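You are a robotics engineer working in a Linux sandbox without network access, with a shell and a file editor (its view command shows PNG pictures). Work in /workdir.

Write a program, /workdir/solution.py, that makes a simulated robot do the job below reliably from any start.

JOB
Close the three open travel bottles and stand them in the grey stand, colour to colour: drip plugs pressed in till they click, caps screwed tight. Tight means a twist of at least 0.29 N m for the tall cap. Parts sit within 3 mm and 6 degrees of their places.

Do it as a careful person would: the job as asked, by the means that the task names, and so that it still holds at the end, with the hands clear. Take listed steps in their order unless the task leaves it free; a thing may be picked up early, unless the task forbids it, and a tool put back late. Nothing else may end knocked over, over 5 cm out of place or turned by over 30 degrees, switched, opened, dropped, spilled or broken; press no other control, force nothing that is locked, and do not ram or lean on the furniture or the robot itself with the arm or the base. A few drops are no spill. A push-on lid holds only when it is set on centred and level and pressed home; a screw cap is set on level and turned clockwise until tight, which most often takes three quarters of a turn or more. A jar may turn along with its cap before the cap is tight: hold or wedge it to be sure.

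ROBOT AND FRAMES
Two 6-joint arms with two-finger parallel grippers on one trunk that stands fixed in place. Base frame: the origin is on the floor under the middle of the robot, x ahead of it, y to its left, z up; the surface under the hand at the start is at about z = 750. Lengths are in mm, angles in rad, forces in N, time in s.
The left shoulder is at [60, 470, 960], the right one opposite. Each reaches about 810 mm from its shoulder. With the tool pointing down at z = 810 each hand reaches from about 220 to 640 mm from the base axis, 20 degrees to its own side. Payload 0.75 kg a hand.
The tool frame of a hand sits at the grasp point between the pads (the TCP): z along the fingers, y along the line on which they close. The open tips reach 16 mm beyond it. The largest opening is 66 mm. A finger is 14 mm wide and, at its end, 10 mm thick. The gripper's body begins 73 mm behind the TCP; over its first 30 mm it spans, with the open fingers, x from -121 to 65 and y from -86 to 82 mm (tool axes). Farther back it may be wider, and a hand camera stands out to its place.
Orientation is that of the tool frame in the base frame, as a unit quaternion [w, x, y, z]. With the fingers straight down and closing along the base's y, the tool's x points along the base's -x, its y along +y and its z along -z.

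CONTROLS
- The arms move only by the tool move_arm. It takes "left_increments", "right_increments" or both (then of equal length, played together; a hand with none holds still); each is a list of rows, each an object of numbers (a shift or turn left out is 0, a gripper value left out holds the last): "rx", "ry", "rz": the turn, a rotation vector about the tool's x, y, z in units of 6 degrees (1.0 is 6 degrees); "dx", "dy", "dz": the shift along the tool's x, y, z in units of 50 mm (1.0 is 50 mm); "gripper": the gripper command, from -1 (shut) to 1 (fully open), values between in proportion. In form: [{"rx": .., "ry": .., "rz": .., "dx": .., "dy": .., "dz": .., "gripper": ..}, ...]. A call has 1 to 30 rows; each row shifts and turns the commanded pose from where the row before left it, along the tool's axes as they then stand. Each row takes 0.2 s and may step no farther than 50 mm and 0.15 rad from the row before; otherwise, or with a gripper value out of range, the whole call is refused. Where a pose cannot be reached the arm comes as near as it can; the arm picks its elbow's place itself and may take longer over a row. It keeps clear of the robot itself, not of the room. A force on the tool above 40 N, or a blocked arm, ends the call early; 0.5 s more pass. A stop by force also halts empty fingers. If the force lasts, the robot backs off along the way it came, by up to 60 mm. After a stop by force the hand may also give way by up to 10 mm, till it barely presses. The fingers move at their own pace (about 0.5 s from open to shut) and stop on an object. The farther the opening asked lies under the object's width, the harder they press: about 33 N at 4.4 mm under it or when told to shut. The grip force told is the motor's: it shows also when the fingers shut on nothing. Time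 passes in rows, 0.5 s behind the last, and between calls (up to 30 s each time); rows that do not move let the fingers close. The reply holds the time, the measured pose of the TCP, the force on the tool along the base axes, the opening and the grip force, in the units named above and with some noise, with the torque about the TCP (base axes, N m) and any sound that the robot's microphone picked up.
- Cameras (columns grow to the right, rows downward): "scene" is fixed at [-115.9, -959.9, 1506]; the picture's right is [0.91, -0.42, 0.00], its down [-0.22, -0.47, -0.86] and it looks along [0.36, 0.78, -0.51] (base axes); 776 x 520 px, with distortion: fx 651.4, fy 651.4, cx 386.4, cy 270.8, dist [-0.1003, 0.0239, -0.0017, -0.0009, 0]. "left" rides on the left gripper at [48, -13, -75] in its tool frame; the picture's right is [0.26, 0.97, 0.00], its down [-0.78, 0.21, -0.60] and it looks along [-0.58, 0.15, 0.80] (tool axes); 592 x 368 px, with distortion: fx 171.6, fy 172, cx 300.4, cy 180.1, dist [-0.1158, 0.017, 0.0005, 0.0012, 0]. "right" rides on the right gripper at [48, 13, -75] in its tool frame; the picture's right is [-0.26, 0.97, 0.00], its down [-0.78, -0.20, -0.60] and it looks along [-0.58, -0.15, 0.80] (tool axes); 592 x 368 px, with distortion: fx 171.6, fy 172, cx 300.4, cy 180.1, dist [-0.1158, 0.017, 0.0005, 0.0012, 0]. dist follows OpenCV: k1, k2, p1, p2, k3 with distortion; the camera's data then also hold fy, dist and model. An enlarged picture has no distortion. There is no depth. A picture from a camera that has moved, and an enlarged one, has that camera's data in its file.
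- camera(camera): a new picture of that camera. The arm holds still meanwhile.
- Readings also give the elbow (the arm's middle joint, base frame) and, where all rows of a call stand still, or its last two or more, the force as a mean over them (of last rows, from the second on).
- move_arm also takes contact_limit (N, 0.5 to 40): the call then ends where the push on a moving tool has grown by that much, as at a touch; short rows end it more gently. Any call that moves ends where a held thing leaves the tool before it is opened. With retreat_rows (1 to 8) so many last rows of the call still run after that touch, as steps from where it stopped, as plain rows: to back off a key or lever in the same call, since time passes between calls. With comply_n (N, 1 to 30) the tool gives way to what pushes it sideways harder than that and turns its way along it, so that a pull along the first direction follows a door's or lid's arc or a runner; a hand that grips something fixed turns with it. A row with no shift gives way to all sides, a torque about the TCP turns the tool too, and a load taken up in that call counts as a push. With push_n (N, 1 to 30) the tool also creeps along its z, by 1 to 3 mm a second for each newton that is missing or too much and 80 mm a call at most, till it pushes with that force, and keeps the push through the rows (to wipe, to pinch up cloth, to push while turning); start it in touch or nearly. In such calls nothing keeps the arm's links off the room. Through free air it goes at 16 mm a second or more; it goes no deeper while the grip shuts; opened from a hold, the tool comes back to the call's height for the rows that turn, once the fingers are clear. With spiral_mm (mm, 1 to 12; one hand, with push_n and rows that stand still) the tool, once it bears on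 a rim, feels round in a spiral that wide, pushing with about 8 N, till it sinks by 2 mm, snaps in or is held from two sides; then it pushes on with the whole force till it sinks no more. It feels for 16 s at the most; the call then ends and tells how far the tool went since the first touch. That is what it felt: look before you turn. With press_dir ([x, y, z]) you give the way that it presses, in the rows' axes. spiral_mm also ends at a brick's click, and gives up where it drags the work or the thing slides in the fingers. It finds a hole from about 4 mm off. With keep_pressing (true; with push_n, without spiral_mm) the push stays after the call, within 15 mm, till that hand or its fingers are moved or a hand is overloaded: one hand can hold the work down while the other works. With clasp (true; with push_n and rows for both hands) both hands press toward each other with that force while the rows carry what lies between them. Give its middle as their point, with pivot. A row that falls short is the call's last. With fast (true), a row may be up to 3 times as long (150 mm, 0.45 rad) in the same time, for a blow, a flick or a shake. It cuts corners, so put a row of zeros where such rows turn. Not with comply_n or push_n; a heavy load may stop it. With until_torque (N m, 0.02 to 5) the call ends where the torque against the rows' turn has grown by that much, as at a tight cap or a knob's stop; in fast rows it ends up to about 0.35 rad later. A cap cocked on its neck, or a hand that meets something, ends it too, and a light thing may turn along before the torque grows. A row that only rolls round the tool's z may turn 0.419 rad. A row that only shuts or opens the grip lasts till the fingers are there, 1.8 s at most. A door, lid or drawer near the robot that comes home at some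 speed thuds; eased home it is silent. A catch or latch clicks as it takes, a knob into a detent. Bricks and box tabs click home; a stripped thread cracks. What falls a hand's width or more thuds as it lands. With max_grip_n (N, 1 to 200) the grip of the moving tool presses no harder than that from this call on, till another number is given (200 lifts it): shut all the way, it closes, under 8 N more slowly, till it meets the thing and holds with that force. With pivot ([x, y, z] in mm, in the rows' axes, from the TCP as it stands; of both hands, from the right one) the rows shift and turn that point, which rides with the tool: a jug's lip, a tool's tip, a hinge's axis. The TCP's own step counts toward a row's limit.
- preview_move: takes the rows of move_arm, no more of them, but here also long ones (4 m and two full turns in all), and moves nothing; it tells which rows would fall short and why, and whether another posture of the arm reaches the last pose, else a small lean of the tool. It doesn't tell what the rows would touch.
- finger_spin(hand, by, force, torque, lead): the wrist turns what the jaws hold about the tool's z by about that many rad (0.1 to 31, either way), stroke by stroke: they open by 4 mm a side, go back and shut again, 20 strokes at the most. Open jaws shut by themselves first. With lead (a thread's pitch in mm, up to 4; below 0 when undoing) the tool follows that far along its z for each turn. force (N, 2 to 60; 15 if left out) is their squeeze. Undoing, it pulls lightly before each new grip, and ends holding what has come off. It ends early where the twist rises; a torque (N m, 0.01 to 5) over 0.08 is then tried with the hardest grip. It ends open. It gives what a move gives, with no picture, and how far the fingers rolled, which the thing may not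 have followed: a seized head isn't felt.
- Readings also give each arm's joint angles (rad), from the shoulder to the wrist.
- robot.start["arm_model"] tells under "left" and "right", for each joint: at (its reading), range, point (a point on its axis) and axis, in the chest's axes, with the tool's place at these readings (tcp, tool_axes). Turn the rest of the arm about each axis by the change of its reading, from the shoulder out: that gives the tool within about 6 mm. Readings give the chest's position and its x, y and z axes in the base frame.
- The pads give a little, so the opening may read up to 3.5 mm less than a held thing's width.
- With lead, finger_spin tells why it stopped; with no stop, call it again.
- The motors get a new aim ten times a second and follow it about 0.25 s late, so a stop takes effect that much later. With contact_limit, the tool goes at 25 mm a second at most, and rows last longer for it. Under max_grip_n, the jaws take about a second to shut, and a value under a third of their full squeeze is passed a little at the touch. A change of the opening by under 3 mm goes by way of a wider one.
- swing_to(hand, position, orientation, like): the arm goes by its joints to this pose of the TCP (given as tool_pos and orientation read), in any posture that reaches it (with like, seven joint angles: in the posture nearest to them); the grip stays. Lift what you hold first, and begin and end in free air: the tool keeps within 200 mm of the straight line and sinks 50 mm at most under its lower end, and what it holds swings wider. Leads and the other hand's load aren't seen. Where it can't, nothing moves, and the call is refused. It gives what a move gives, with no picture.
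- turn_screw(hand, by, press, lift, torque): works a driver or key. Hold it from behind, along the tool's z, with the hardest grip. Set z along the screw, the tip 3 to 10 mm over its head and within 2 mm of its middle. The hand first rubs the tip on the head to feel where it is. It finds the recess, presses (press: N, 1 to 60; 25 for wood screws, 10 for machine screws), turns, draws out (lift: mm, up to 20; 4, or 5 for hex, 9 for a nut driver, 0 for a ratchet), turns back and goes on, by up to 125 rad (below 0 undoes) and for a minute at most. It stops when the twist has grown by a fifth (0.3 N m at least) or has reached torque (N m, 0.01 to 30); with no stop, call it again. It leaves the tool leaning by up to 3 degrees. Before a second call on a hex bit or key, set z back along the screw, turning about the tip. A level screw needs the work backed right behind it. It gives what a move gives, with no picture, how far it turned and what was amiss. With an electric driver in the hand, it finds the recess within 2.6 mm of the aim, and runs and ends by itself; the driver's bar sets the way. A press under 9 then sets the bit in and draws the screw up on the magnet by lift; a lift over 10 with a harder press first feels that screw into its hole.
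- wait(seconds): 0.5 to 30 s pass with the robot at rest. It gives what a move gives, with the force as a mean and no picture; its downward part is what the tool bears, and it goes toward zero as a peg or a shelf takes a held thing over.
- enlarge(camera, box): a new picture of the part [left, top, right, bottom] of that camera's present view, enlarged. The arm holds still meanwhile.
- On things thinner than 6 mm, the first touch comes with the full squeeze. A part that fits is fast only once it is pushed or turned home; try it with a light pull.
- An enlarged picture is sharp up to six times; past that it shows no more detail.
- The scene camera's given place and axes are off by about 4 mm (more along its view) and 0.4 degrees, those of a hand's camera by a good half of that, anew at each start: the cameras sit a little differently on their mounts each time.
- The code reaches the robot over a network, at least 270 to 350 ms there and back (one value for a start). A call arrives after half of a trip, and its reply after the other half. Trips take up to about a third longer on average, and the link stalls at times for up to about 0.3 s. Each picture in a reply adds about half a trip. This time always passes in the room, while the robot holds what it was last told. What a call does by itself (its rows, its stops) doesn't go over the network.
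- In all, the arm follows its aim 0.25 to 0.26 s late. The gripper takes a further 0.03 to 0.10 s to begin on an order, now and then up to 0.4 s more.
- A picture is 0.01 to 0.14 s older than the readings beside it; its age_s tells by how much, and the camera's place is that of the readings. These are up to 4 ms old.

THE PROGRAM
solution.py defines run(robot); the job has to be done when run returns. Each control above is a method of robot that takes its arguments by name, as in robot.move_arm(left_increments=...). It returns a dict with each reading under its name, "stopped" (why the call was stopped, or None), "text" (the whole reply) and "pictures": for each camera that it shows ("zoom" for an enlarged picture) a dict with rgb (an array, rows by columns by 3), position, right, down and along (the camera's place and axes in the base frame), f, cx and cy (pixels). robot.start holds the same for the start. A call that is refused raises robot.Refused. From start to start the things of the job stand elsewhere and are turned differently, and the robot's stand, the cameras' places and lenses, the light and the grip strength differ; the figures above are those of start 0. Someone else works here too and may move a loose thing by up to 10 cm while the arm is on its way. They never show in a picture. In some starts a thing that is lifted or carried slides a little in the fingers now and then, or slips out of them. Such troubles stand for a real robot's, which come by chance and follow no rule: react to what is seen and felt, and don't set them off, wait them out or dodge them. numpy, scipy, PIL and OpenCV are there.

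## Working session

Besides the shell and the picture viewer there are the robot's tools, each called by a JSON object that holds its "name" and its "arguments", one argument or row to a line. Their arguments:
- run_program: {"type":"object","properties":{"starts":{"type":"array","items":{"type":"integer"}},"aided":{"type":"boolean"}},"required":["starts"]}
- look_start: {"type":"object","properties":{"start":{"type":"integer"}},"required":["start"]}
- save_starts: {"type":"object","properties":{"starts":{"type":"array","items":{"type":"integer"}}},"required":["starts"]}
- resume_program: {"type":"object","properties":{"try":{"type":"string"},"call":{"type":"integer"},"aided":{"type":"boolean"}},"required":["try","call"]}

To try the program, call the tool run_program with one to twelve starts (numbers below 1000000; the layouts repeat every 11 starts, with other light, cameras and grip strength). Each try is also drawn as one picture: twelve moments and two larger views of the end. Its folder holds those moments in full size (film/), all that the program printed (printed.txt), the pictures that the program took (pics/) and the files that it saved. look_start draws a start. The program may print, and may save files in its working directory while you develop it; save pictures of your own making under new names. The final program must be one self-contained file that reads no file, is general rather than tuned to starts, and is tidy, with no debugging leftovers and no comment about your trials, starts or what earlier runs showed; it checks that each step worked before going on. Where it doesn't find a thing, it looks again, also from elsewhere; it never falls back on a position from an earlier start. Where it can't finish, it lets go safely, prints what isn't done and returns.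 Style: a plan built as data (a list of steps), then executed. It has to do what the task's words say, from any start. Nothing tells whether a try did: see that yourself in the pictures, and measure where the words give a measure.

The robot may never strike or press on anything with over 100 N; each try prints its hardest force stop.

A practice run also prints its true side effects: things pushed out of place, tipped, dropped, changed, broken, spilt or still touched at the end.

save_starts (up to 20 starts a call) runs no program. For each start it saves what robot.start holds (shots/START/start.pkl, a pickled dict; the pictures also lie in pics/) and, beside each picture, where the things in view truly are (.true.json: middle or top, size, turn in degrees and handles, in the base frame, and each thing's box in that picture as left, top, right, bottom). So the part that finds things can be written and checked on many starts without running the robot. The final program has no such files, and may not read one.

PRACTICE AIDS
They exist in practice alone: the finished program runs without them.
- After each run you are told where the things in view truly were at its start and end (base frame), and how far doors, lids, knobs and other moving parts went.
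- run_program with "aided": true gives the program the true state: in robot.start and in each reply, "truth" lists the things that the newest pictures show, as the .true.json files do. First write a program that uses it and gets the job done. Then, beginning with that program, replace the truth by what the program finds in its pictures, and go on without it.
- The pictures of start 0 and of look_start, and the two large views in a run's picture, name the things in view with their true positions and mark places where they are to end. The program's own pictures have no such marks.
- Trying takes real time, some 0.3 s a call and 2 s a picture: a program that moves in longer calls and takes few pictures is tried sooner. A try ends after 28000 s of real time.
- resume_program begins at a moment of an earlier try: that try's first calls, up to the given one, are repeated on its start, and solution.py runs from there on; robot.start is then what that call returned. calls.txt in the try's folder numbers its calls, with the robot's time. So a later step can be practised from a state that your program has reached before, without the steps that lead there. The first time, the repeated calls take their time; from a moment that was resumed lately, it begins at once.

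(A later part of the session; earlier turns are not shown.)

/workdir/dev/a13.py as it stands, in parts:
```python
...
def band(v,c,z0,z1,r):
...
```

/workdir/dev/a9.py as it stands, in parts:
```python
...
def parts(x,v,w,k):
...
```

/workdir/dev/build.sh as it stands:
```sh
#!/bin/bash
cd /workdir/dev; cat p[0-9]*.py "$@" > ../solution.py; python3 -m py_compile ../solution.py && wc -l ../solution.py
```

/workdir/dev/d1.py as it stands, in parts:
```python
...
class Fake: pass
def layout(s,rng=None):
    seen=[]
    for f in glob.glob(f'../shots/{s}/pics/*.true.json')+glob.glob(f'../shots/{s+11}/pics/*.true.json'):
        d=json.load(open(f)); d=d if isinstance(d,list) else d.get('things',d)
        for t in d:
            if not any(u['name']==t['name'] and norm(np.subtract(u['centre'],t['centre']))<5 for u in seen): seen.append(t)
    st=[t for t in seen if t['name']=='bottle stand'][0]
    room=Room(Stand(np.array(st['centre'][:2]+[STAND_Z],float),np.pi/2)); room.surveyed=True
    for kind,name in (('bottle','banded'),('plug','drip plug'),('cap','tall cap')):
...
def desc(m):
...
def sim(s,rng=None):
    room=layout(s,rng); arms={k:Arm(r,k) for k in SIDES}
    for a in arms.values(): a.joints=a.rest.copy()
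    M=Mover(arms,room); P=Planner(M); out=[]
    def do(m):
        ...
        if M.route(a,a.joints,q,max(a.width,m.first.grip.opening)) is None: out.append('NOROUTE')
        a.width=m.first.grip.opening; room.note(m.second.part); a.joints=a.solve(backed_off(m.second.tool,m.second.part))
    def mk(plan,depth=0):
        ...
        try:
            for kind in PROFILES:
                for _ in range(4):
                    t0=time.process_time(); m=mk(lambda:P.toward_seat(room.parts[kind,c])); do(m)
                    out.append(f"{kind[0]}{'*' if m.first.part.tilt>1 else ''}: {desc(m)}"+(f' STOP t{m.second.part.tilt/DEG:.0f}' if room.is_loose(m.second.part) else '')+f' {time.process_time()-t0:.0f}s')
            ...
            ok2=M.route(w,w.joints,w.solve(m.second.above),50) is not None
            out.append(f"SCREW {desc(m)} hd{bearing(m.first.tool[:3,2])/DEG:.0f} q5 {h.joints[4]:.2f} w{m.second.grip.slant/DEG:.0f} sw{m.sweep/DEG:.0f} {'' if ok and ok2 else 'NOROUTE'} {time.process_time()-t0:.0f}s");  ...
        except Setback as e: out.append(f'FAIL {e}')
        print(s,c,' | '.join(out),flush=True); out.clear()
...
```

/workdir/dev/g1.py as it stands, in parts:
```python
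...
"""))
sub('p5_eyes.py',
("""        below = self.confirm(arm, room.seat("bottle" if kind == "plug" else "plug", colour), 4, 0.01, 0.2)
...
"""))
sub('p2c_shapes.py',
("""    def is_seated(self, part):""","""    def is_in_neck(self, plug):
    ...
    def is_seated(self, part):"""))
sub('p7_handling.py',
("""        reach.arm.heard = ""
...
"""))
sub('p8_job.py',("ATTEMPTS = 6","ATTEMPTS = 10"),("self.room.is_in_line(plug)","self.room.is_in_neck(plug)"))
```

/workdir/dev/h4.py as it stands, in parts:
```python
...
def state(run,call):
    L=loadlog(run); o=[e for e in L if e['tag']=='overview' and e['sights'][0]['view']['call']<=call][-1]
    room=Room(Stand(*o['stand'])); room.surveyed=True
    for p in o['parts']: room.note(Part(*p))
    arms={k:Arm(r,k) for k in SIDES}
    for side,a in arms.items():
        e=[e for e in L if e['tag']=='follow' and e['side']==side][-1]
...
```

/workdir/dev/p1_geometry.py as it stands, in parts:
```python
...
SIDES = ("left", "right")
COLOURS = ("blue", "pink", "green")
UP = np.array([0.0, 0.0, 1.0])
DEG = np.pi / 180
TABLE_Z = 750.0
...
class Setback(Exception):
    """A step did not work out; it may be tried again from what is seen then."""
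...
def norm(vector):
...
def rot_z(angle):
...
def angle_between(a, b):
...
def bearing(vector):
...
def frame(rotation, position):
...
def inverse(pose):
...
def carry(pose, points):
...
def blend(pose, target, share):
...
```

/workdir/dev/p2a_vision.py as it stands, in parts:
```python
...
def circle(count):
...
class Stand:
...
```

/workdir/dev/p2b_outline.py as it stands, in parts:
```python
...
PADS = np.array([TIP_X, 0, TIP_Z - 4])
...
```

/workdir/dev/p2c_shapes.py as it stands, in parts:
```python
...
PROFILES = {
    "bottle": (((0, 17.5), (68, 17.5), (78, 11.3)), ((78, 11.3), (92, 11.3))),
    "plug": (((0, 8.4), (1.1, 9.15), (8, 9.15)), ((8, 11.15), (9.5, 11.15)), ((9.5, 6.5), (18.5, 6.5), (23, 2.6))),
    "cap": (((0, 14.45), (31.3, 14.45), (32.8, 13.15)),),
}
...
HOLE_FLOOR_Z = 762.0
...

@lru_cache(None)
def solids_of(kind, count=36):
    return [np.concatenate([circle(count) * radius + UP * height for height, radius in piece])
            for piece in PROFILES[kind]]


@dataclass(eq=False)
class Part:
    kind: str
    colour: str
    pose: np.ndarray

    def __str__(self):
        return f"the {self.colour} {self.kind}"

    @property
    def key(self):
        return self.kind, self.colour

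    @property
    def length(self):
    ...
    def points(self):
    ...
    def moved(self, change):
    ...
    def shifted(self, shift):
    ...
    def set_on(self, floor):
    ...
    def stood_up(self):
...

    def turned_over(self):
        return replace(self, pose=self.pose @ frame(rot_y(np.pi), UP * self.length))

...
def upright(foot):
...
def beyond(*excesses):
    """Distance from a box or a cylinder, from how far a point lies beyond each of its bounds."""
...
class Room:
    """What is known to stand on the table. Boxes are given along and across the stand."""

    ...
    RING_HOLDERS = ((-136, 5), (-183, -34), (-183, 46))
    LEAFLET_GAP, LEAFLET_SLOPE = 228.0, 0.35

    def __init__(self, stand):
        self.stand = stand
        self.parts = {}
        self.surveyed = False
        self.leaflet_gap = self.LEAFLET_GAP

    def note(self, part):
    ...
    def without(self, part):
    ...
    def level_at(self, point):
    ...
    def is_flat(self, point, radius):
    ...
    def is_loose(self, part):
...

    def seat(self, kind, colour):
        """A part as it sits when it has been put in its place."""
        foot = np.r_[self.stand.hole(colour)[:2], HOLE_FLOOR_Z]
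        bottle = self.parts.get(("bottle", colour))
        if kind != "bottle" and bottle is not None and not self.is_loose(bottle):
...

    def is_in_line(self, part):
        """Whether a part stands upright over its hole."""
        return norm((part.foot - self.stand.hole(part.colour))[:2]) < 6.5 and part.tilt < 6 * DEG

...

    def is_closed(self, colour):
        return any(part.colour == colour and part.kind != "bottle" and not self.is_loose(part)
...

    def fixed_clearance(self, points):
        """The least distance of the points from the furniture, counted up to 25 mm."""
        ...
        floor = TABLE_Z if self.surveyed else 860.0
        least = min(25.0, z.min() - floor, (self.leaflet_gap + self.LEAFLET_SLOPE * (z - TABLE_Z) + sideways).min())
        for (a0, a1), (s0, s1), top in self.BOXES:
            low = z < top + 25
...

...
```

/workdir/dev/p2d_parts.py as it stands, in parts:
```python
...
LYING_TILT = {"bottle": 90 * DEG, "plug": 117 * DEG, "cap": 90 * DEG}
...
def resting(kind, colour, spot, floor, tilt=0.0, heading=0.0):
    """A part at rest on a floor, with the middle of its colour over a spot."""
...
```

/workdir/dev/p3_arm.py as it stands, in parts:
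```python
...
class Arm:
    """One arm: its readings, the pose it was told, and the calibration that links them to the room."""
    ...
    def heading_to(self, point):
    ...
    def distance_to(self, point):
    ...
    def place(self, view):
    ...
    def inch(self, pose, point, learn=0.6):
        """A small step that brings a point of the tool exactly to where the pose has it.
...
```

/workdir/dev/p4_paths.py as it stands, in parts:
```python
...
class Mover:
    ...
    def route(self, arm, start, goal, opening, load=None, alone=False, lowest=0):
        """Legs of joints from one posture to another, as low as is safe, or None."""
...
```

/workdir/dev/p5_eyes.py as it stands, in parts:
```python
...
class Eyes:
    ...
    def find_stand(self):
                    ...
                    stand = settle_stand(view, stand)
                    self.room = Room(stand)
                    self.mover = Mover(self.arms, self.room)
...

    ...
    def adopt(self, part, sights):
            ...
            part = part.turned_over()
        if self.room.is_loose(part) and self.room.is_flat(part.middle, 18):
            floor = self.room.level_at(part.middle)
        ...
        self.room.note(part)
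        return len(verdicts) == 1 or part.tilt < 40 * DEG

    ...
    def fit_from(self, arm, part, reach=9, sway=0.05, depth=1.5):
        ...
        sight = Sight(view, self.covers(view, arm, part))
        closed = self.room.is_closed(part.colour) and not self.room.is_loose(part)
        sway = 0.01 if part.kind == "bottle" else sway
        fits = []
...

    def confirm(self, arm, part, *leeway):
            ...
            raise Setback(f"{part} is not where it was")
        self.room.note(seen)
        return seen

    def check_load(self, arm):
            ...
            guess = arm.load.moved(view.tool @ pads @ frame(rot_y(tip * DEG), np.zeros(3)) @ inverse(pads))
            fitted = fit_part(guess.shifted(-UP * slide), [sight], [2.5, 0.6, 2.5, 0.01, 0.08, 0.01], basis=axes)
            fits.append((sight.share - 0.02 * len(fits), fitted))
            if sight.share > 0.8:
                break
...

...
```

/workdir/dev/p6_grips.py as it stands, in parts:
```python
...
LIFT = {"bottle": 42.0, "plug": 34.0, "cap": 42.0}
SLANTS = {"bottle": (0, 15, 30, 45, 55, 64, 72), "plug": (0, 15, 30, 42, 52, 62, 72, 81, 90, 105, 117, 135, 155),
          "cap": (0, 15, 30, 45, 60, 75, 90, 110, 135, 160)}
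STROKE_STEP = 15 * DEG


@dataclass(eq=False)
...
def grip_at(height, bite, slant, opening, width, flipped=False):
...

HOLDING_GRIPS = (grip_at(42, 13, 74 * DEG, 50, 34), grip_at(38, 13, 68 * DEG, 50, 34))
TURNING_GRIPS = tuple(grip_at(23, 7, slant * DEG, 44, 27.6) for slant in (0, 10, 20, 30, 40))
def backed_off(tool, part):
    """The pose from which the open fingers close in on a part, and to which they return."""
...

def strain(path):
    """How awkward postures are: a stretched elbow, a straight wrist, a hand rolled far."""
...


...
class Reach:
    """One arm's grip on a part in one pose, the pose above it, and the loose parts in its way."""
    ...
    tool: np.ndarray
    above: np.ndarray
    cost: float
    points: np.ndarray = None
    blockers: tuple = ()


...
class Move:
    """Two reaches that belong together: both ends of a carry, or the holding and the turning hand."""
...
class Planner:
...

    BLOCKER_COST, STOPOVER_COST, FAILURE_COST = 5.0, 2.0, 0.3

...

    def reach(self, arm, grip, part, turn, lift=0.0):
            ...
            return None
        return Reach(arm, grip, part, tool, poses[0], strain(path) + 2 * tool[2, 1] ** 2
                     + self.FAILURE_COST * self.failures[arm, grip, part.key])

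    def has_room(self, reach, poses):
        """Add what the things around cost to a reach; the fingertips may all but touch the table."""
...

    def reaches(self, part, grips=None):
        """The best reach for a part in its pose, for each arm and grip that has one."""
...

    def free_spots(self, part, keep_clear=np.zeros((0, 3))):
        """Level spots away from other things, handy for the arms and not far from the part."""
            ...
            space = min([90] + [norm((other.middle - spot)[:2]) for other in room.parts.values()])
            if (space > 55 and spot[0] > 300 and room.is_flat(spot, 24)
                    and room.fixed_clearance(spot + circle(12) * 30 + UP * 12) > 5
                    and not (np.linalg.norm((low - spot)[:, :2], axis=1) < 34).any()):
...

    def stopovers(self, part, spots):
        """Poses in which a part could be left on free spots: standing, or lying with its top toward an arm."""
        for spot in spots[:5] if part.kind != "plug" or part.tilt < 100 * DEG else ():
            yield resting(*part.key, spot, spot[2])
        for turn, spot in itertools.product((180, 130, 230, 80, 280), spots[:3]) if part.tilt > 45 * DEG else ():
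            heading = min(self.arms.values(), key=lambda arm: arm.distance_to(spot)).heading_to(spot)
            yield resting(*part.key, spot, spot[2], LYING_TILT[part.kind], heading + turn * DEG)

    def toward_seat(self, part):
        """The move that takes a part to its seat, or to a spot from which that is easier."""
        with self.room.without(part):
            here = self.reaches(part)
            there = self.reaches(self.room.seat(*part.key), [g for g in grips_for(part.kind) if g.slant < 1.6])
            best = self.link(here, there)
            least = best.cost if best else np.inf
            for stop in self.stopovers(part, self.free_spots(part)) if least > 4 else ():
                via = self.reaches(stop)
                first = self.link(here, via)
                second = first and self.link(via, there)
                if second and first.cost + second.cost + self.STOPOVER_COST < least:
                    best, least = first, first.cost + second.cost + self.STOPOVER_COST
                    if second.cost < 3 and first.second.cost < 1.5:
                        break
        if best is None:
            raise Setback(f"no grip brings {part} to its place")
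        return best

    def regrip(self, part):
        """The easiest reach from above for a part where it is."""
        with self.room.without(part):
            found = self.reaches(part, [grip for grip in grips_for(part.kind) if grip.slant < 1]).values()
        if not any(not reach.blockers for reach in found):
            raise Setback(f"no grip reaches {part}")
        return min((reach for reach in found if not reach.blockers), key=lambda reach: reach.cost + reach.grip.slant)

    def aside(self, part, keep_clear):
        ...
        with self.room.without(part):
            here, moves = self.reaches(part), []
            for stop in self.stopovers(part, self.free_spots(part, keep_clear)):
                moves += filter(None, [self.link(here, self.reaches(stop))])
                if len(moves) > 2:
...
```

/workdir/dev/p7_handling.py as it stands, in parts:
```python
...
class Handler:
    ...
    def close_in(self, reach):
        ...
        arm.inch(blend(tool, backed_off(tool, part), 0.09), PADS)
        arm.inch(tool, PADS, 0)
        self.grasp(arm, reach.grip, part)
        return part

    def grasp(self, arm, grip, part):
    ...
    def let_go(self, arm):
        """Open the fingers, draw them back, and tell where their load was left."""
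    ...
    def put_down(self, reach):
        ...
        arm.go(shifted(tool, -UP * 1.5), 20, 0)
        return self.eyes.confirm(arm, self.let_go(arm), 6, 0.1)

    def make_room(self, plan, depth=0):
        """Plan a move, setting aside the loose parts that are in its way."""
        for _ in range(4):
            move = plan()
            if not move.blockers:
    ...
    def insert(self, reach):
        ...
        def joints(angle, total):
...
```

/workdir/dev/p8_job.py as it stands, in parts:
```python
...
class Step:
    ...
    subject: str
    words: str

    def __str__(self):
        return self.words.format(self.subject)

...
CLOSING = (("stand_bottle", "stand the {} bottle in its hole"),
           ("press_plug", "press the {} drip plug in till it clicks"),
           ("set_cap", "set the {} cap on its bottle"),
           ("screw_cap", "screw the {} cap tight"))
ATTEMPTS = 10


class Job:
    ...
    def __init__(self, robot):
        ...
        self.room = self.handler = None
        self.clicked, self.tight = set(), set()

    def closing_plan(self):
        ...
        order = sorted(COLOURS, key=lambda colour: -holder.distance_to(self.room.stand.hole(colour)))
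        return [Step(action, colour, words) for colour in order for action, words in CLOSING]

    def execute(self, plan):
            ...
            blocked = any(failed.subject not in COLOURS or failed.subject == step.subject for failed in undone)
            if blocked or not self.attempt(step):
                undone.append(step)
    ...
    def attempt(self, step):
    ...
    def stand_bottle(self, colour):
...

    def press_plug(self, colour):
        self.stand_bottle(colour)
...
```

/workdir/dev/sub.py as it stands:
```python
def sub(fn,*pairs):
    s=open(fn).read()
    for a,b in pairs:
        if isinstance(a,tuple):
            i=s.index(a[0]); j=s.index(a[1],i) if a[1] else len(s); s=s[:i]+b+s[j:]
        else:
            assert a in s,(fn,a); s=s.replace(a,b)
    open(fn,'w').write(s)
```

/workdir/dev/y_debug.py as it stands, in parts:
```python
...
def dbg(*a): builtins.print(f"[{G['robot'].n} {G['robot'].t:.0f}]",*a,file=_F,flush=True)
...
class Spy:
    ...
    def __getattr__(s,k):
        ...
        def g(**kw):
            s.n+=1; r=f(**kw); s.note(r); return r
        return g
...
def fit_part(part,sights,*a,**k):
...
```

```bash
cd /workdir/dev; mkdir -p old/v14; cp p*.py y_debug.py old/v14/; cat > g2.py <<'EOF'
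from sub import sub
sub('p2c_shapes.py',
('''    def turned_over(self):''','''    def righted(self):
        """The part once it has rocked back onto its foot, unless it leans too far for that."""
        return replace(self, pose=upright(self.foot)) if self.tilt < 35 * DEG else self

    def turned_over(self):'''),
('''    def __init__(self, stand):
        self.stand = stand
        self.parts = {}
''','''    PLATFORM, ARM_BASE = (123.0, 845.0), (108.0, 935.0)

    def __init__(self, stand, chains):
        self.stand, self.chains = stand, chains
        self.parts, self.borrowed = {}, {}
        self.plugged = set()
'''),
('''    LEAFLET_GAP, LEAFLET_SLOPE = 228.0, 0.35

''','''    LEAFLET_GAP, LEAFLET_SLOPE = 228.0, 0.35
'''),
('''    def seat(self, kind, colour):
        """A part as it sits when it has been put in its place."""
        foot = np.r_[self.stand.hole(colour)[:2], HOLE_FLOOR_Z]
''','''    def at_rest(self, part):
        """A part that is seen on level ground, set exactly on it."""
        floor = self.level_at(part.middle)
        if self.is_loose(part) and self.is_flat(part.middle, 18) and part.points()[:, 2].min() < floor + 3:
            return (part.stood_up() if part.tilt < 8 * DEG else part).set_on(floor)
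        return part

    def hole(self, colour):
        """The hole for a bottle, which may be a borrowed one while the bottle is being closed."""
        return self.stand.hole(self.borrowed.get(colour, colour))

    def seat(self, kind, colour):
        """A part as it sits when it has been put in its place."""
        foot = np.r_[self.hole(colour)[:2], HOLE_FLOOR_Z]
'''),
('part.foot - self.stand.hole(part.colour)','part.foot - self.hole(part.colour)'),
(('    def is_closed(self, colour):','    def fixed_clearance'),'''    def is_closed(self, part):
        """Whether the bottle that a part belongs to has something in or on its neck."""
        return part.colour in self.plugged or not self.is_loose(part) and any(
            other.colour == part.colour and other.kind != "bottle" and not self.is_loose(other)
            for other in self.parts.values())

    def robot_clearance(self, points):
        """The least distance of the points from the robot's platform and the feet of its arms."""
        left, right = (chain.shoulder for chain in self.chains)
        ahead, aside, _ = ((points - (left + right) / 2) @ rot_z(bearing(left - right) - np.pi / 2)).T
        (front, deck), (radius, top) = self.PLATFORM, self.ARM_BASE
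        if ahead.min() > front + 25:
            return 25.0
        from_foot = np.hypot(ahead, abs(aside) - norm(left - right) / 2)
        return min(beyond(ahead - front, points[:, 2] - deck).min(),
                   beyond(from_foot - radius, points[:, 2] - top).min())

'''),
('''        least = min(25.0, z.min() - floor, (self.leaflet_gap + self.LEAFLET_SLOPE * (z - TABLE_Z) + sideways).min())
''','''        leaflet = self.leaflet_gap + self.LEAFLET_SLOPE * (z - TABLE_Z) + sideways
        least = min(25.0, z.min() - floor, leaflet.min(), self.robot_clearance(points))
'''))
sub('p5_eyes.py',
('self.room = Room(stand)','self.room = Room(stand, [arm.true for arm in self.arms.values()])'),
(('''        if self.room.is_loose(part) and self.room.is_flat(part.middle, 18):''','''        return len(verdicts) == 1'''),'''        self.room.note(self.room.at_rest(part))
'''),
('''        closed = self.room.is_closed(part.colour) and not self.room.is_loose(part)
''','''        closed = self.room.is_closed(part)
'''),
('''        self.room.note(seen)
        return seen
''','''        self.room.note(self.room.at_rest(seen))
        return seen
'''),
('''            fitted = fit_part(guess.shifted(-UP * slide), [sight], [2.5, 0.6, 2.5, 0.01, 0.08, 0.01], basis=axes)
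''','''            fitted = fit_part(guess.shifted(-UP * slide), [sight], [2.5, 0.6, 2.5, 0.01, 0.08, 0.01],
                              basis=axes, closed=guess.colour in self.room.plugged)
'''))
sub('p6_grips.py',
(('SLANTS = {','STROKE_STEP ='),'''SLANTS = {"bottle": (0, 15, 30, 45, 55, 64, 72), "plug": (0, 15, 30, 42, 52, 66, 72, 78, 90, 105, 117, 135, 155),
          "cap": (0, 15, 30, 45, 60, 75, 90, 110, 135, 160)}
STEEPEST_FIT = {"bottle": 75 * DEG, "plug": 55 * DEG, "cap": 80 * DEG}
RELEASE_LEAN = 23 * DEG
'''),
(('@lru_cache(None)\ndef grips_for','HOLDING_GRIPS ='),'''@lru_cache(None)
def grips_for(kind):
    """The grips for a kind of part, but for those from which the camera would miss a bottle's band."""
    grips = []
    for degrees, flipped in itertools.product(SLANTS[kind], (False, True)):
        slant = degrees * DEG
        if kind == "bottle":
            measures = (56, 8 + 5 * np.sin(slant), slant, 52, 34)
        elif kind == "cap":
            measures = (21, 8, slant, 46, 27.6)
        elif slant < STEEPEST_FIT["plug"]:
            measures = (10.7 + 4 * np.cos(slant) + 7.3 * np.sin(slant), 4, slant, 28, NOZZLE_WIDTH)
        else:
            measures = (8.8, 5, slant, 38, FLANGE_WIDTH)
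        if not flipped or degrees > (60 if kind == "bottle" else 0):
            grips.append(grip_at(*measures, flipped))
    return grips


'''),
('''STROKE_STEP = 15 * DEG
''','''STROKE_STEP = 15 * DEG
NOZZLE_WIDTH, FLANGE_WIDTH = 11.4, 21.0
'''),
('''    above: np.ndarray
    cost: float
    points''','''    above: np.ndarray
    joints: np.ndarray
    cost: float
    points'''),
('FAILURE_COST = 5.0, 2.0, 0.3','FAILURE_COST = 5.0, 2.0, 0.6'),
('return Reach(arm, grip, part, tool, poses[0], strain','return Reach(arm, grip, part, tool, poses[0], path[0], strain'),
(('    def reaches(self','    def free_spots'),'''    def reaches(self, choices, steepest=np.pi):
        """The best reach for a part in any of these poses, for each arm and grip that has one."""
        best, kind = {}, choices[0].kind
        for key in itertools.product(self.arms.values(), [g for g in grips_for(kind) if g.slant < steepest]):
            found = [self.reach(*key, part, turn, LIFT[kind])
                     for part in choices for turn in np.arange(24) * STROKE_STEP]
            for reach in sorted(filter(None, found), key=lambda reach: reach.cost):
                if key in best and reach.cost >= best[key].cost:
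                    break
                back = backed_off(reach.tool, reach.part)
                poses = [reach.above, reach.tool, blend(reach.tool, back, 0.5), back]
                if self.has_room(reach, poses) and (key not in best or reach.cost < best[key].cost):
                    best[key] = reach
        return best

    def link(self, here, there):
        """The cheapest move with one grip for both ends and a way between them, or None."""
        moves = []
        for first, second in ((here[key], there[key]) for key in here if key in there):
            lean = max(angle_between(reach.tool[:3, 2], -UP) for reach in (first, second))
            wrist_flips = first.joints[4] * second.joints[4] < 0
            moves.append(Move(first, second, first.cost + second.cost + (lean / 0.95) ** 2 + wrist_flips))
        for move in sorted(moves, key=lambda move: move.cost)[:8]:
            first, load = move.first, move.first.part.moved(inverse(move.first.tool))
            if move.blockers or self.mover.route(first.arm, first.joints, move.second.joints,
                                                 first.grip.width, load, alone=True) is not None:
                return move
        return None

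'''),
('''            if (space > 55 and spot[0] > 300 and room.is_flat(spot, 24)
''','''            if (space > 55 and norm(spot - part.middle) > 35 and spot[0] > 300 and room.is_flat(spot, 24)
'''),
(('    def stopovers(self','    def regrip'),'''    def stopovers(self, part, spots):
        """Poses in which a part could be left on free spots: standing, or lying with its top toward an arm."""
        for spot in () if lies_nose_down(part) else spots[:5]:
            yield resting(*part.key, spot, spot[2])
        for turn, spot in itertools.product((180, 130, 230, 80, 280), spots[:3]) if part.tilt > 45 * DEG else ():
            heading = min(self.arms.values(), key=lambda arm: arm.distance_to(spot)).heading_to(spot)
            yield resting(*part.key, spot, spot[2], LYING_TILT[part.kind], heading + turn * DEG)

    def goals(self, part, spots):
        """Reaches for a part's seat; a lying plug is first stood on the table, where it rights itself."""
        if lies_nose_down(part):
            return self.reaches([resting(*part.key, spot, spot[2], RELEASE_LEAN, bearing(way))
                                 for spot in spots[:4] for way in circle(12)], 80 * DEG)
        return self.reaches([self.room.seat(*part.key)], STEEPEST_FIT[part.kind])

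    def toward_seat(self, part):
        """The move that takes a part to its seat, or to a spot from which that is easier."""
        with self.room.without(part):
            spots = self.free_spots(part)
            here, there = self.reaches([part]), self.goals(part, spots)
            best = self.link(here, there)
            least = best.cost if best else np.inf
            for stop in self.stopovers(part, spots) if least > 3.5 else ():
                via = self.reaches([stop])
                first = self.link(here, via)
                second = first and self.link(via, there)
                if second and first.cost + second.cost + self.STOPOVER_COST < least:
                    best, least = first, first.cost + second.cost + self.STOPOVER_COST
                    if second.cost < 3 and first.second.cost < 1.5:
                        break
        if best is None:
            raise Setback(f"no grip brings {part} to its place")
        return best

'''),
('self.reaches(part, [grip for grip in grips_for(part.kind) if grip.slant < 1]).values()','self.reaches([part], STEEPEST_FIT[part.kind]).values()'),
('here, moves = self.reaches(part), []','here, moves = self.reaches([part]), []'),
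('self.link(here, self.reaches(stop))','self.link(here, self.reaches([stop]))'),
('''def strain(path):''','''def lies_nose_down(part):
    return part.kind == "plug" and part.tilt > 90 * DEG


def strain(path):'''))
sub('p7_handling.py',
('''        arm.inch(tool, PADS, 0)
''','''        arm.inch(tool, PADS, 0)
        if norm(carry(arm.pose, PADS) - carry(tool, PADS)) > 6:
            raise Setback(f"the fingers do not get to {part}")
'''),
('''        return self.eyes.confirm(arm, self.let_go(arm), 6, 0.1)
''','''        return self.eyes.confirm(arm, self.room.at_rest(self.let_go(arm).righted()), 6, 0.1)
'''),
('''        for _ in range(4):
            move = self.make_room(lambda: self.planner.toward_seat''','''        for _ in range(6):
            move = self.make_room(lambda: self.planner.toward_seat'''))
sub('p8_job.py',
('''    words: str

''','''    words: str
    tidies_up: bool = False

'''),
('ATTEMPTS = 10\n','FARTHEST_HOLD = 722.0\nATTEMPTS = 10\n'),
('self.clicked, self.tight = set(), set()','self.tight = set()'),
('self.clicked','self.room.plugged'),
('''        return [Step(action, colour, words) for colour in order for action, words in CLOSING]
''','''        plan = [Step(action, colour, words) for colour in order for action, words in CLOSING]
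        if holder.distance_to(self.room.stand.hole(order[0])) > FARTHEST_HOLD:
            plan.insert(len(CLOSING), Step("move_home", order[0], "move the {} bottle to its own hole", True))
            plan.insert(0, Step("borrow_hole", order[0], "use the middle hole for closing the {} bottle"))
        return plan
'''),
('if blocked or not self.attempt(step):','if (blocked and not step.tidies_up) or not self.attempt(step):'),
('''    def press_plug(self, colour):''','''    def borrow_hole(self, colour):
        """Where one arm cannot get to a hole, its bottle is closed in the middle one."""
        self.room.borrowed[colour] = COLOURS[1]

    def move_home(self, colour):
        self.room.borrowed.clear()
        self.stand_bottle(colour)

    def press_plug(self, colour):'''))
sub('y_debug.py',("s.n+=1; r=f(**kw); s.note(r); return r","""s.n+=1
            try: r=f(**kw)
            except s.Refused as e: s.n-=1; dbg('   >> REFUSED',k,e,{a:np.round(b,2) for a,b in kw.items() if a in('like','position')},[a.joints.round(2).tolist() for a in G['job'].arms.values()]); raise
            s.note(r); return r"""))
EOF
python3 g2.py; grep -n "is_closed\|clicked" p*.py
```

```text
p2c_shapes.py:224:    def is_closed(self, part):
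p5_eyes.py:225:        closed = self.room.is_closed(part)
```

```bash
cd /workdir/dev; cat > g3.py <<'EOF'
from sub import sub
sub('p2c_shapes.py',('''        return replace(self, pose=upright(self.foot)) if self.tilt < 35 * DEG else self
''','''        foot = np.r_[self.foot[:2], self.points()[:, 2].min()]
        return replace(self, pose=upright(foot)) if self.tilt < 35 * DEG else self
'''))
sub('d1.py',("def layout(s,rng=None):","def layout(s,chains,rng=None):"),("np.pi/2)); room.surveyed","np.pi/2),chains); room.surveyed"),
("    room=layout(s,rng); arms={k:Arm(r,k) for k in SIDES}\n","""    arms={k:Arm(r,k) for k in SIDES}; room=layout(s,[a.true for a in arms.values()],rng)
    if rng is not None:
        sh=frame(rot_z(rng.uniform(-3,3)*DEG),np.r_[rng.uniform(-25,25,2),0])
        for a in arms.values(): a.true.base=sh@a.true.base
"""),
("room.note(m.second.part); a.joints","room.note(m.second.part.righted()); a.joints"),
("        try:\n            for kind in PROFILES:\n                for _ in range(4):","        d=holder.distance_to(room.stand.hole(c)); out.append(f'd{d:.0f}')\n        if d>FARTHEST_HOLD and c!='pink': room.borrowed[c]='pink'\n        try:\n            for kind in PROFILES:\n                for _ in range(6):"),
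("        except Setback as e: out.append","""            if room.borrowed:
                room.borrowed.clear(); room.parts.pop(('plug',c)); room.parts.pop(('cap',c))
                m=mk(lambda:P.toward_seat(room.parts['bottle',c])); do(m); out.append('HOME '+desc(m)+(' STOP' if room.is_loose(m.second.part) else ''))
                for k in('plug','cap'): room.note(room.seat(k,c))
        except Setback as e: out.append"""),
(" {time.process_time()-t0:.0f}s\")",'")'))
sub('h4.py',("    room=Room(Stand(*o['stand'])); room.surveyed=True","    arms={k:Arm(r,k) for k in SIDES}; room=Room(Stand(*o['stand']),[a.true for a in arms.values()]); room.surveyed=True"),("    arms={k:Arm(r,k) for k in SIDES}\n    for side","    for side"))
EOF
python3 g3.py; nproc; for s in 0 1 2 3 4 5 6 7 8 9 10; do (OMP_NUM_THREADS=1 python3 d1.py "[$s]" 100 > o_$s.txt 2>&1 &) ; done; sleep 100; cat o_?.txt o_10.txt | cut -c1-420
```

```text
2
0 green d614 | b: l g15 lean15 c0.0+0.1 2s | p: r g0 lean6 c0.0+0.7 4s | c: r g0 lean0 c0.0+0.0 3s | SCREW l g74 lean74 c0.0+0.3 hd-60 q5 -0.74 w20 sw90 
1 green d752 | b: r g15 lean15 c0.0+0.0 2s | p: r g0 lean0 c0.0+0.7 4s | c: r g30 lean30 c0.0+0.0 3s | SCREW l g74 lean74 c0.0+0.4 hd-60 q5 -0.47 w20 sw90  | HOME r g0 lean0 c0.0+0.0
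2 green d693 | b: r g15 lean15 c0.3+0.0 2s | p: r g0 lean0 c0.0+0.7 3s | c: r g30 lean30 c0.5+0.2 3s | SCREW l g74 lean74 c0.5+0.4 hd-60 q5 -0.50 w20 sw90 
4 green d737 | b: l g30 lean30 c0.0+0.5 2s | p: r g0 lean0 c0.0+0.7 4s | c*: l g45f lean45 c0.4+0.4 3s | SCREW l g74 lean74 c0.0+0.5 hd-60 q5 -0.52 w20 sw90  | HOME r g0 lean0 c0.0+0.0
5 blue d712 | b: l g0 lean0 c0.0+0.0 2s | p: l g15 lean15 c0.0+0.6 4s | c: l g15 lean15 c0.0+0.0 3s | SCREW r g74 lean74 c0.1+0.1 hd60 q5 -0.43 w20 sw90 
6 blue d757 | b: l g45 lean45 c0.2+0.4 2s | p: l g0 lean0 c0.0+0.7 4s | c: r g45 lean45 c0.4+0.0 3s | SCREW r g74 lean74 c0.0+0.1 hd60 q5 -0.46 w20 sw90  | HOME l g0 lean0 c0.0+0.0
7 green d709 | b: r g15 lean15 c0.1+0.0 3s | p: l g42 lean35 c0.4+0.7 3s | c: r g0 lean0 c0.1+0.0 3s | SCREW l g74 lean74 c0.0+0.3 hd-60 q5 -0.44 w10 sw60 
8 blue d631 | b: l g0 lean0 c0.0+0.0 2s | p: r g30 lean30 c0.0+0.6 4s | c: l g0 lean0 c0.0+0.0 3s | SCREW r g74 lean74 c0.0+0.0 hd60 q5 -0.69 w20 sw90 
```

```bash
cd /workdir/dev; while pgrep -f d1.py >/dev/null; do sleep 5; done; cat o_?.txt o_10.txt | cut -c1-460
```

```text
0 green d614 | b: l g15 lean15 c0.0+0.1 2s | p: r g0 lean6 c0.0+0.7 4s | c: r g0 lean0 c0.0+0.0 3s | SCREW l g74 lean74 c0.0+0.3 hd-60 q5 -0.74 w20 sw90 
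0 pink d562 | b: l g15 lean15 c0.0+0.0 2s | p: r g15 lean15 c0.0+0.6 3s | c: l g15f lean15 c0.0+0.2 2s | SCREW l g74 lean74 c0.0+0.6 hd-60 q5 -0.88 w10 sw60 
0 blue d511 | b: l g45 lean45 c0.2+0.4 2s | p: l g0 lean0 c0.0+0.7 3s | c*: r g60 lean30 c0.1+0.5 2s | SCREW l g74 lean74 c0.3+0.1 hd-90 q5 -1.06 w20 sw75 
1 green d752 | b: r g15 lean15 c0.0+0.0 2s | p: r g0 lean0 c0.0+0.7 4s | c: r g30 lean30 c0.0+0.0 3s | SCREW l g74 lean74 c0.0+0.4 hd-60 q5 -0.47 w20 sw90  | HOME r g0 lean0 c0.0+0.0
1 pink d700 | b: r g0 lean0 c0.0+0.0 1s | p: r g15 lean15 c0.0+0.6 3s | c: r g0 lean0 c0.0+0.0 2s | SCREW l g74 lean74 c0.0+0.6 hd-60 q5 -0.47 w10 sw60 
1 blue d649 | b: l g30 lean30 c0.2+0.0 2s | p*: r g78 lean39 c0.0+0.0 STOP t23 29s | p: r g0 lean0 c0.0+0.7 4s | c: r g30 lean30 c0.3+0.1 2s | SCREW l g74 lean74 c0.1+0.2 hd-75 q5 -0.70 w10 sw60 
2 green d693 | b: r g15 lean15 c0.3+0.0 2s | p: r g0 lean0 c0.0+0.7 3s | c: r g30 lean30 c0.5+0.2 3s | SCREW l g74 lean74 c0.5+0.4 hd-60 q5 -0.50 w20 sw90 
2 pink d641 | b: l g30 lean30 c0.1+0.0 2s | p: r g0 lean0 c0.0+0.7 3s | c: r g15f lean15 c0.0+0.0 2s | SCREW l g74 lean74 c0.1+0.6 hd-45 q5 -0.70 w10 sw60 
2 blue d589 | b: l g15 lean15 c0.0+0.0 2s | p: r g15 lean15 c0.0+0.6 3s | c: l g15 lean21 c0.3+0.0 3s | SCREW l g74 lean74 c0.1+0.2 hd-75 q5 -0.84 w10 sw60 
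3 green d659 | b: l g30 lean30 c0.0+0.0 2s | p*: r g105f lean12 c0.6+0.0 STOP t117 31s | p*: r g66f lean51 c0.0+0.0 STOP t23 31s | p: r g0 lean0 c0.0+0.7 3s | c: r g15 lean15 c0.0+0.0 3s | SCREW l g68 lean68 c0.4+0.4 hd-30 q5 -0.71 w20 sw60 
3 pink d607 | b: l g15 lean15 c0.0+0.0 2s | p: r g0 lean0 c0.0+0.7 3s | c: r g15 lean15 c0.2+0.0 2s | SCREW l g74 lean74 c0.3+0.6 hd-60 q5 -0.76 w10 sw60 
3 blue d557 | b: l g15 lean15 c0.2+0.0 2s | p*: r g78 lean39 c0.1+0.0 STOP t23 25s | p: r g15 lean15 c0.1+0.6 3s | c: r g15 lean8 c0.2+0.0 2s | SCREW l g74 lean74 c0.3+0.1 hd-90 q5 -0.99 w20 sw75 
4 green d737 | b: l g30 lean30 c0.0+0.5 2s | p: r g0 lean0 c0.0+0.7 4s | c*: l g45f lean45 c0.4+0.4 3s | SCREW l g74 lean74 c0.0+0.5 hd-60 q5 -0.52 w20 sw90  | HOME r g0 lean0 c0.0+0.0
4 pink d686 | b: r g30 lean30 c0.3+0.3 1s | p: r g0 lean0 c0.0+0.7 3s | c: r g30 lean30 c0.0+0.1 2s | SCREW l g74 lean74 c0.0+0.6 hd-60 q5 -0.52 w10 sw60 
4 blue d637 | b: l g30 lean30 c0.3+0.0 2s | p: l g42 lean42 c0.3+0.7 3s | c*: r g75f lean15 c0.3+0.5 2s | SCREW l g74 lean74 c0.4+0.1 hd-90 q5 -0.90 w10 sw60 
5 blue d712 | b: l g0 lean0 c0.0+0.0 2s | p: l g15 lean15 c0.0+0.6 4s | c: l g15 lean15 c0.0+0.0 3s | SCREW r g74 lean74 c0.1+0.1 hd60 q5 -0.43 w20 sw90 
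5 pink d660 | b: l g30 lean30 c0.0+0.3 2s | p: l g15 lean15 c0.0+0.6 3s | c: r g30 lean30 c0.0+0.1 2s | SCREW r g74 lean74 c0.1+0.1 hd45 q5 -0.64 w10 sw60 
5 green d610 | b: l g0 lean0 c0.0+0.0 2s | p: l g0 lean0 c0.0+0.7 3s | c*: l g45f lean44 c0.3+0.2 2s | SCREW r g74 lean74 c0.1+0.0 hd75 q5 -0.80 w10 sw60 
6 blue d757 | b: l g45 lean45 c0.2+0.4 2s | p: l g0 lean0 c0.0+0.7 4s | c: r g45 lean45 c0.4+0.0 3s | SCREW r g74 lean74 c0.0+0.1 hd60 q5 -0.46 w20 sw90  | HOME l g0 lean0 c0.0+0.0
6 pink d705 | b: l g0 lean0 c0.0+0.0 2s | p: l g52 lean44 c0.6+1.0 3s | c: r g45 lean45 c0.4+0.0 2s | SCREW r g74 lean74 c0.0+0.1 hd60 q5 -0.46 w10 sw60 
6 green d655 | b: l g0 lean0 c0.0+0.0 2s | p: l g15 lean15 c0.0+0.6 2s | c: l g0 lean0 c0.0+0.0 2s | SCREW r g74 lean74 c0.1+0.0 hd75 q5 -0.69 w10 sw60 
7 green d709 | b: r g15 lean15 c0.1+0.0 3s | p: l g42 lean35 c0.4+0.7 3s | c: r g0 lean0 c0.1+0.0 3s | SCREW l g74 lean74 c0.0+0.3 hd-60 q5 -0.44 w10 sw60 
7 pink d658 | b: l g72 lean72 c0.5+0.0 2s | p: r g15 lean15 c1.1+0.6 3s | c: r g30 lean30 c0.4+0.1 2s | SCREW l g74 lean74 c0.0+0.4 hd-60 q5 -0.61 w0 sw60 
7 blue d608 | b: r g15 lean15 c0.0+1.0 2s | p*: l g105f lean12 c0.1+0.1 STOP t117 38s | p*: l g66f lean51 c0.8+0.0 STOP t23 34s | p: l g15 lean15 c0.1+0.7 3s | c: r g15 lean15 c0.0+0.0 2s | SCREW l g74 lean74 c0.3+0.3 hd-90 q5 -0.92 w20 sw60 
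8 blue d631 | b: l g0 lean0 c0.0+0.0 2s | p: r g30 lean30 c0.0+0.6 4s | c: l g0 lean0 c0.0+0.0 3s | SCREW r g74 lean74 c0.0+0.0 hd60 q5 -0.69 w20 sw90 
8 pink d581 | b: r g30 lean30 c0.0+0.0 2s | p: r g15 lean15 c0.0+0.6 3s | c: l g15 lean15 c0.0+0.0 2s | SCREW r g74 lean74 c0.0+0.1 hd45 q5 -0.84 w10 sw60 
8 green d533 | b: l g15 lean15 c0.1+1.0 2s | p: r g0 lean0 c0.0+0.7 4s | c: r g0 lean0 c0.0+0.0 2s | SCREW r g74 lean74 c0.3+0.3 hd90 q5 -1.05 w20 sw75 
9 blue d651 | b: l g15 lean15 c0.0+0.0 2s | p*: r g105 lean12 c0.0+0.3 STOP t117 32s | p*: r g66f lean51 c1.0+0.0 STOP t23 33s | p: r g30 lean30 c0.5+0.6 3s | c: r g30 lean30 c0.4+0.0 3s | SCREW r g74 lean74 c0.0+0.0 hd60 q5 -0.63 w20 sw90 
9 pink d601 | b: l g0 lean0 c0.0+0.0 2s | p: l g15 lean15 c0.0+0.6 3s | c: r g15 lean15 c0.2+0.0 2s | SCREW r g74 lean74 c0.0+0.0 hd60 q5 -0.78 w10 sw60 
9 green d552 | b: l g15 lean15 c0.0+1.0 2s | p: l g42 lean42 c0.2+0.8 2s | c: l g15 lean15 c0.3+0.0 3s | SCREW r g74 lean74 c0.3+0.3 hd90 q5 -1.02 w20 sw75 
10 blue d759 | b: r g45 lean45 c0.3+0.2 2s | p*: l g135f lean22 c0.9+0.7 STOP t117 30s | p*: l g66f lean51 c0.0+0.0 STOP t23 31s | p: l g0 lean0 c0.0+0.7 3s | c: l g0 lean0 c0.0+0.0 3s | SCREW r g74 lean74 c0.7+0.1 hd45 q5 -0.52 w20 sw90  | HOME l g0 lean0 c0.0+0.0
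10 pink d706 | b: l g0 lean0 c0.0+0.0 2s | p: l g0 lean0 c0.0+0.7 3s | c: l g15 lean15 c0.0+0.0 2s | SCREW r g74 lean74 c0.7+0.1 hd45 q5 -0.52 w10 sw60 
10 green d655 | b: l g15 lean15 c0.0+0.3 2s | p*: r g135 lean18 c0.0+0.4 STOP t117 26s | p*: r g66f lean51 c0.8+0.1 STOP t23 17s | p: l g30 lean30 c0.0+0.7 2s | c: l g0 lean0 c0.0+0.0 2s | SCREW r g74 lean74 c0.1+0.0 hd75 q5 -0.68 w10 sw60 
```

```bash
cd /workdir/dev; cat > g4.py <<'EOF'
from sub import sub
sub('p6_grips.py',('def reaches(self, choices, steepest=np.pi):','def reaches(self, choices, most_slant=np.pi, least_slant=0.0):'),
('''        best, kind = {}, choices[0].kind
        for key in itertools.product(self.arms.values(), [g for g in grips_for(kind) if g.slant < steepest]):
''','''        best, kind = {}, choices[0].kind
        grips = [grip for grip in grips_for(kind) if least_slant <= grip.slant < most_slant]
        for key in itertools.product(self.arms.values(), grips):
'''),('STEEPEST_FIT','MOST_FITTING_SLANT'),('for way in circle(12)], 80 * DEG)','for way in circle(12)], 80 * DEG, 60 * DEG)'))
EOF
python3 g4.py; ./build.sh y_debug.py; python3 d1.py "[3]" 100 | cut -c1-300
```

```text
2552 ../solution.py
3 green d659 | b: l g30 lean30 c0.0+0.0 2s | p*: r g105f lean12 c0.6+0.0 STOP t117 10s | p*: r g66f lean51 c0.0+0.0 STOP t23 7s | p: r g0 lean0 c0.0+0.7 2s | c: r g15 lean15 c0.0+0.0 2s | SCREW l g68 lean68 c0.4+0.4 hd-30 q5 -0.71 w20 sw60 
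3 pink d607 | b: l g15 lean15 c0.0+0.0 1s | p: r g0 lean0 c0.0+0.7 2s | c: r g15 lean15 c0.2+0.0 1s | SCREW l g74 lean74 c0.3+0.6 hd-60 q5 -0.76 w10 sw60 
3 blue d557 | b: l g15 lean15 c0.2+0.0 1s | p*: r g78 lean39 c0.1+0.0 STOP t23 7s | p: r g15 lean15 c0.1+0.6 3s | c: r g15 lean8 c0.2+0.0 3s | SCREW l g74 lean74 c0.3+0.1 hd-90 q5 -0.99 w20 sw75 
```

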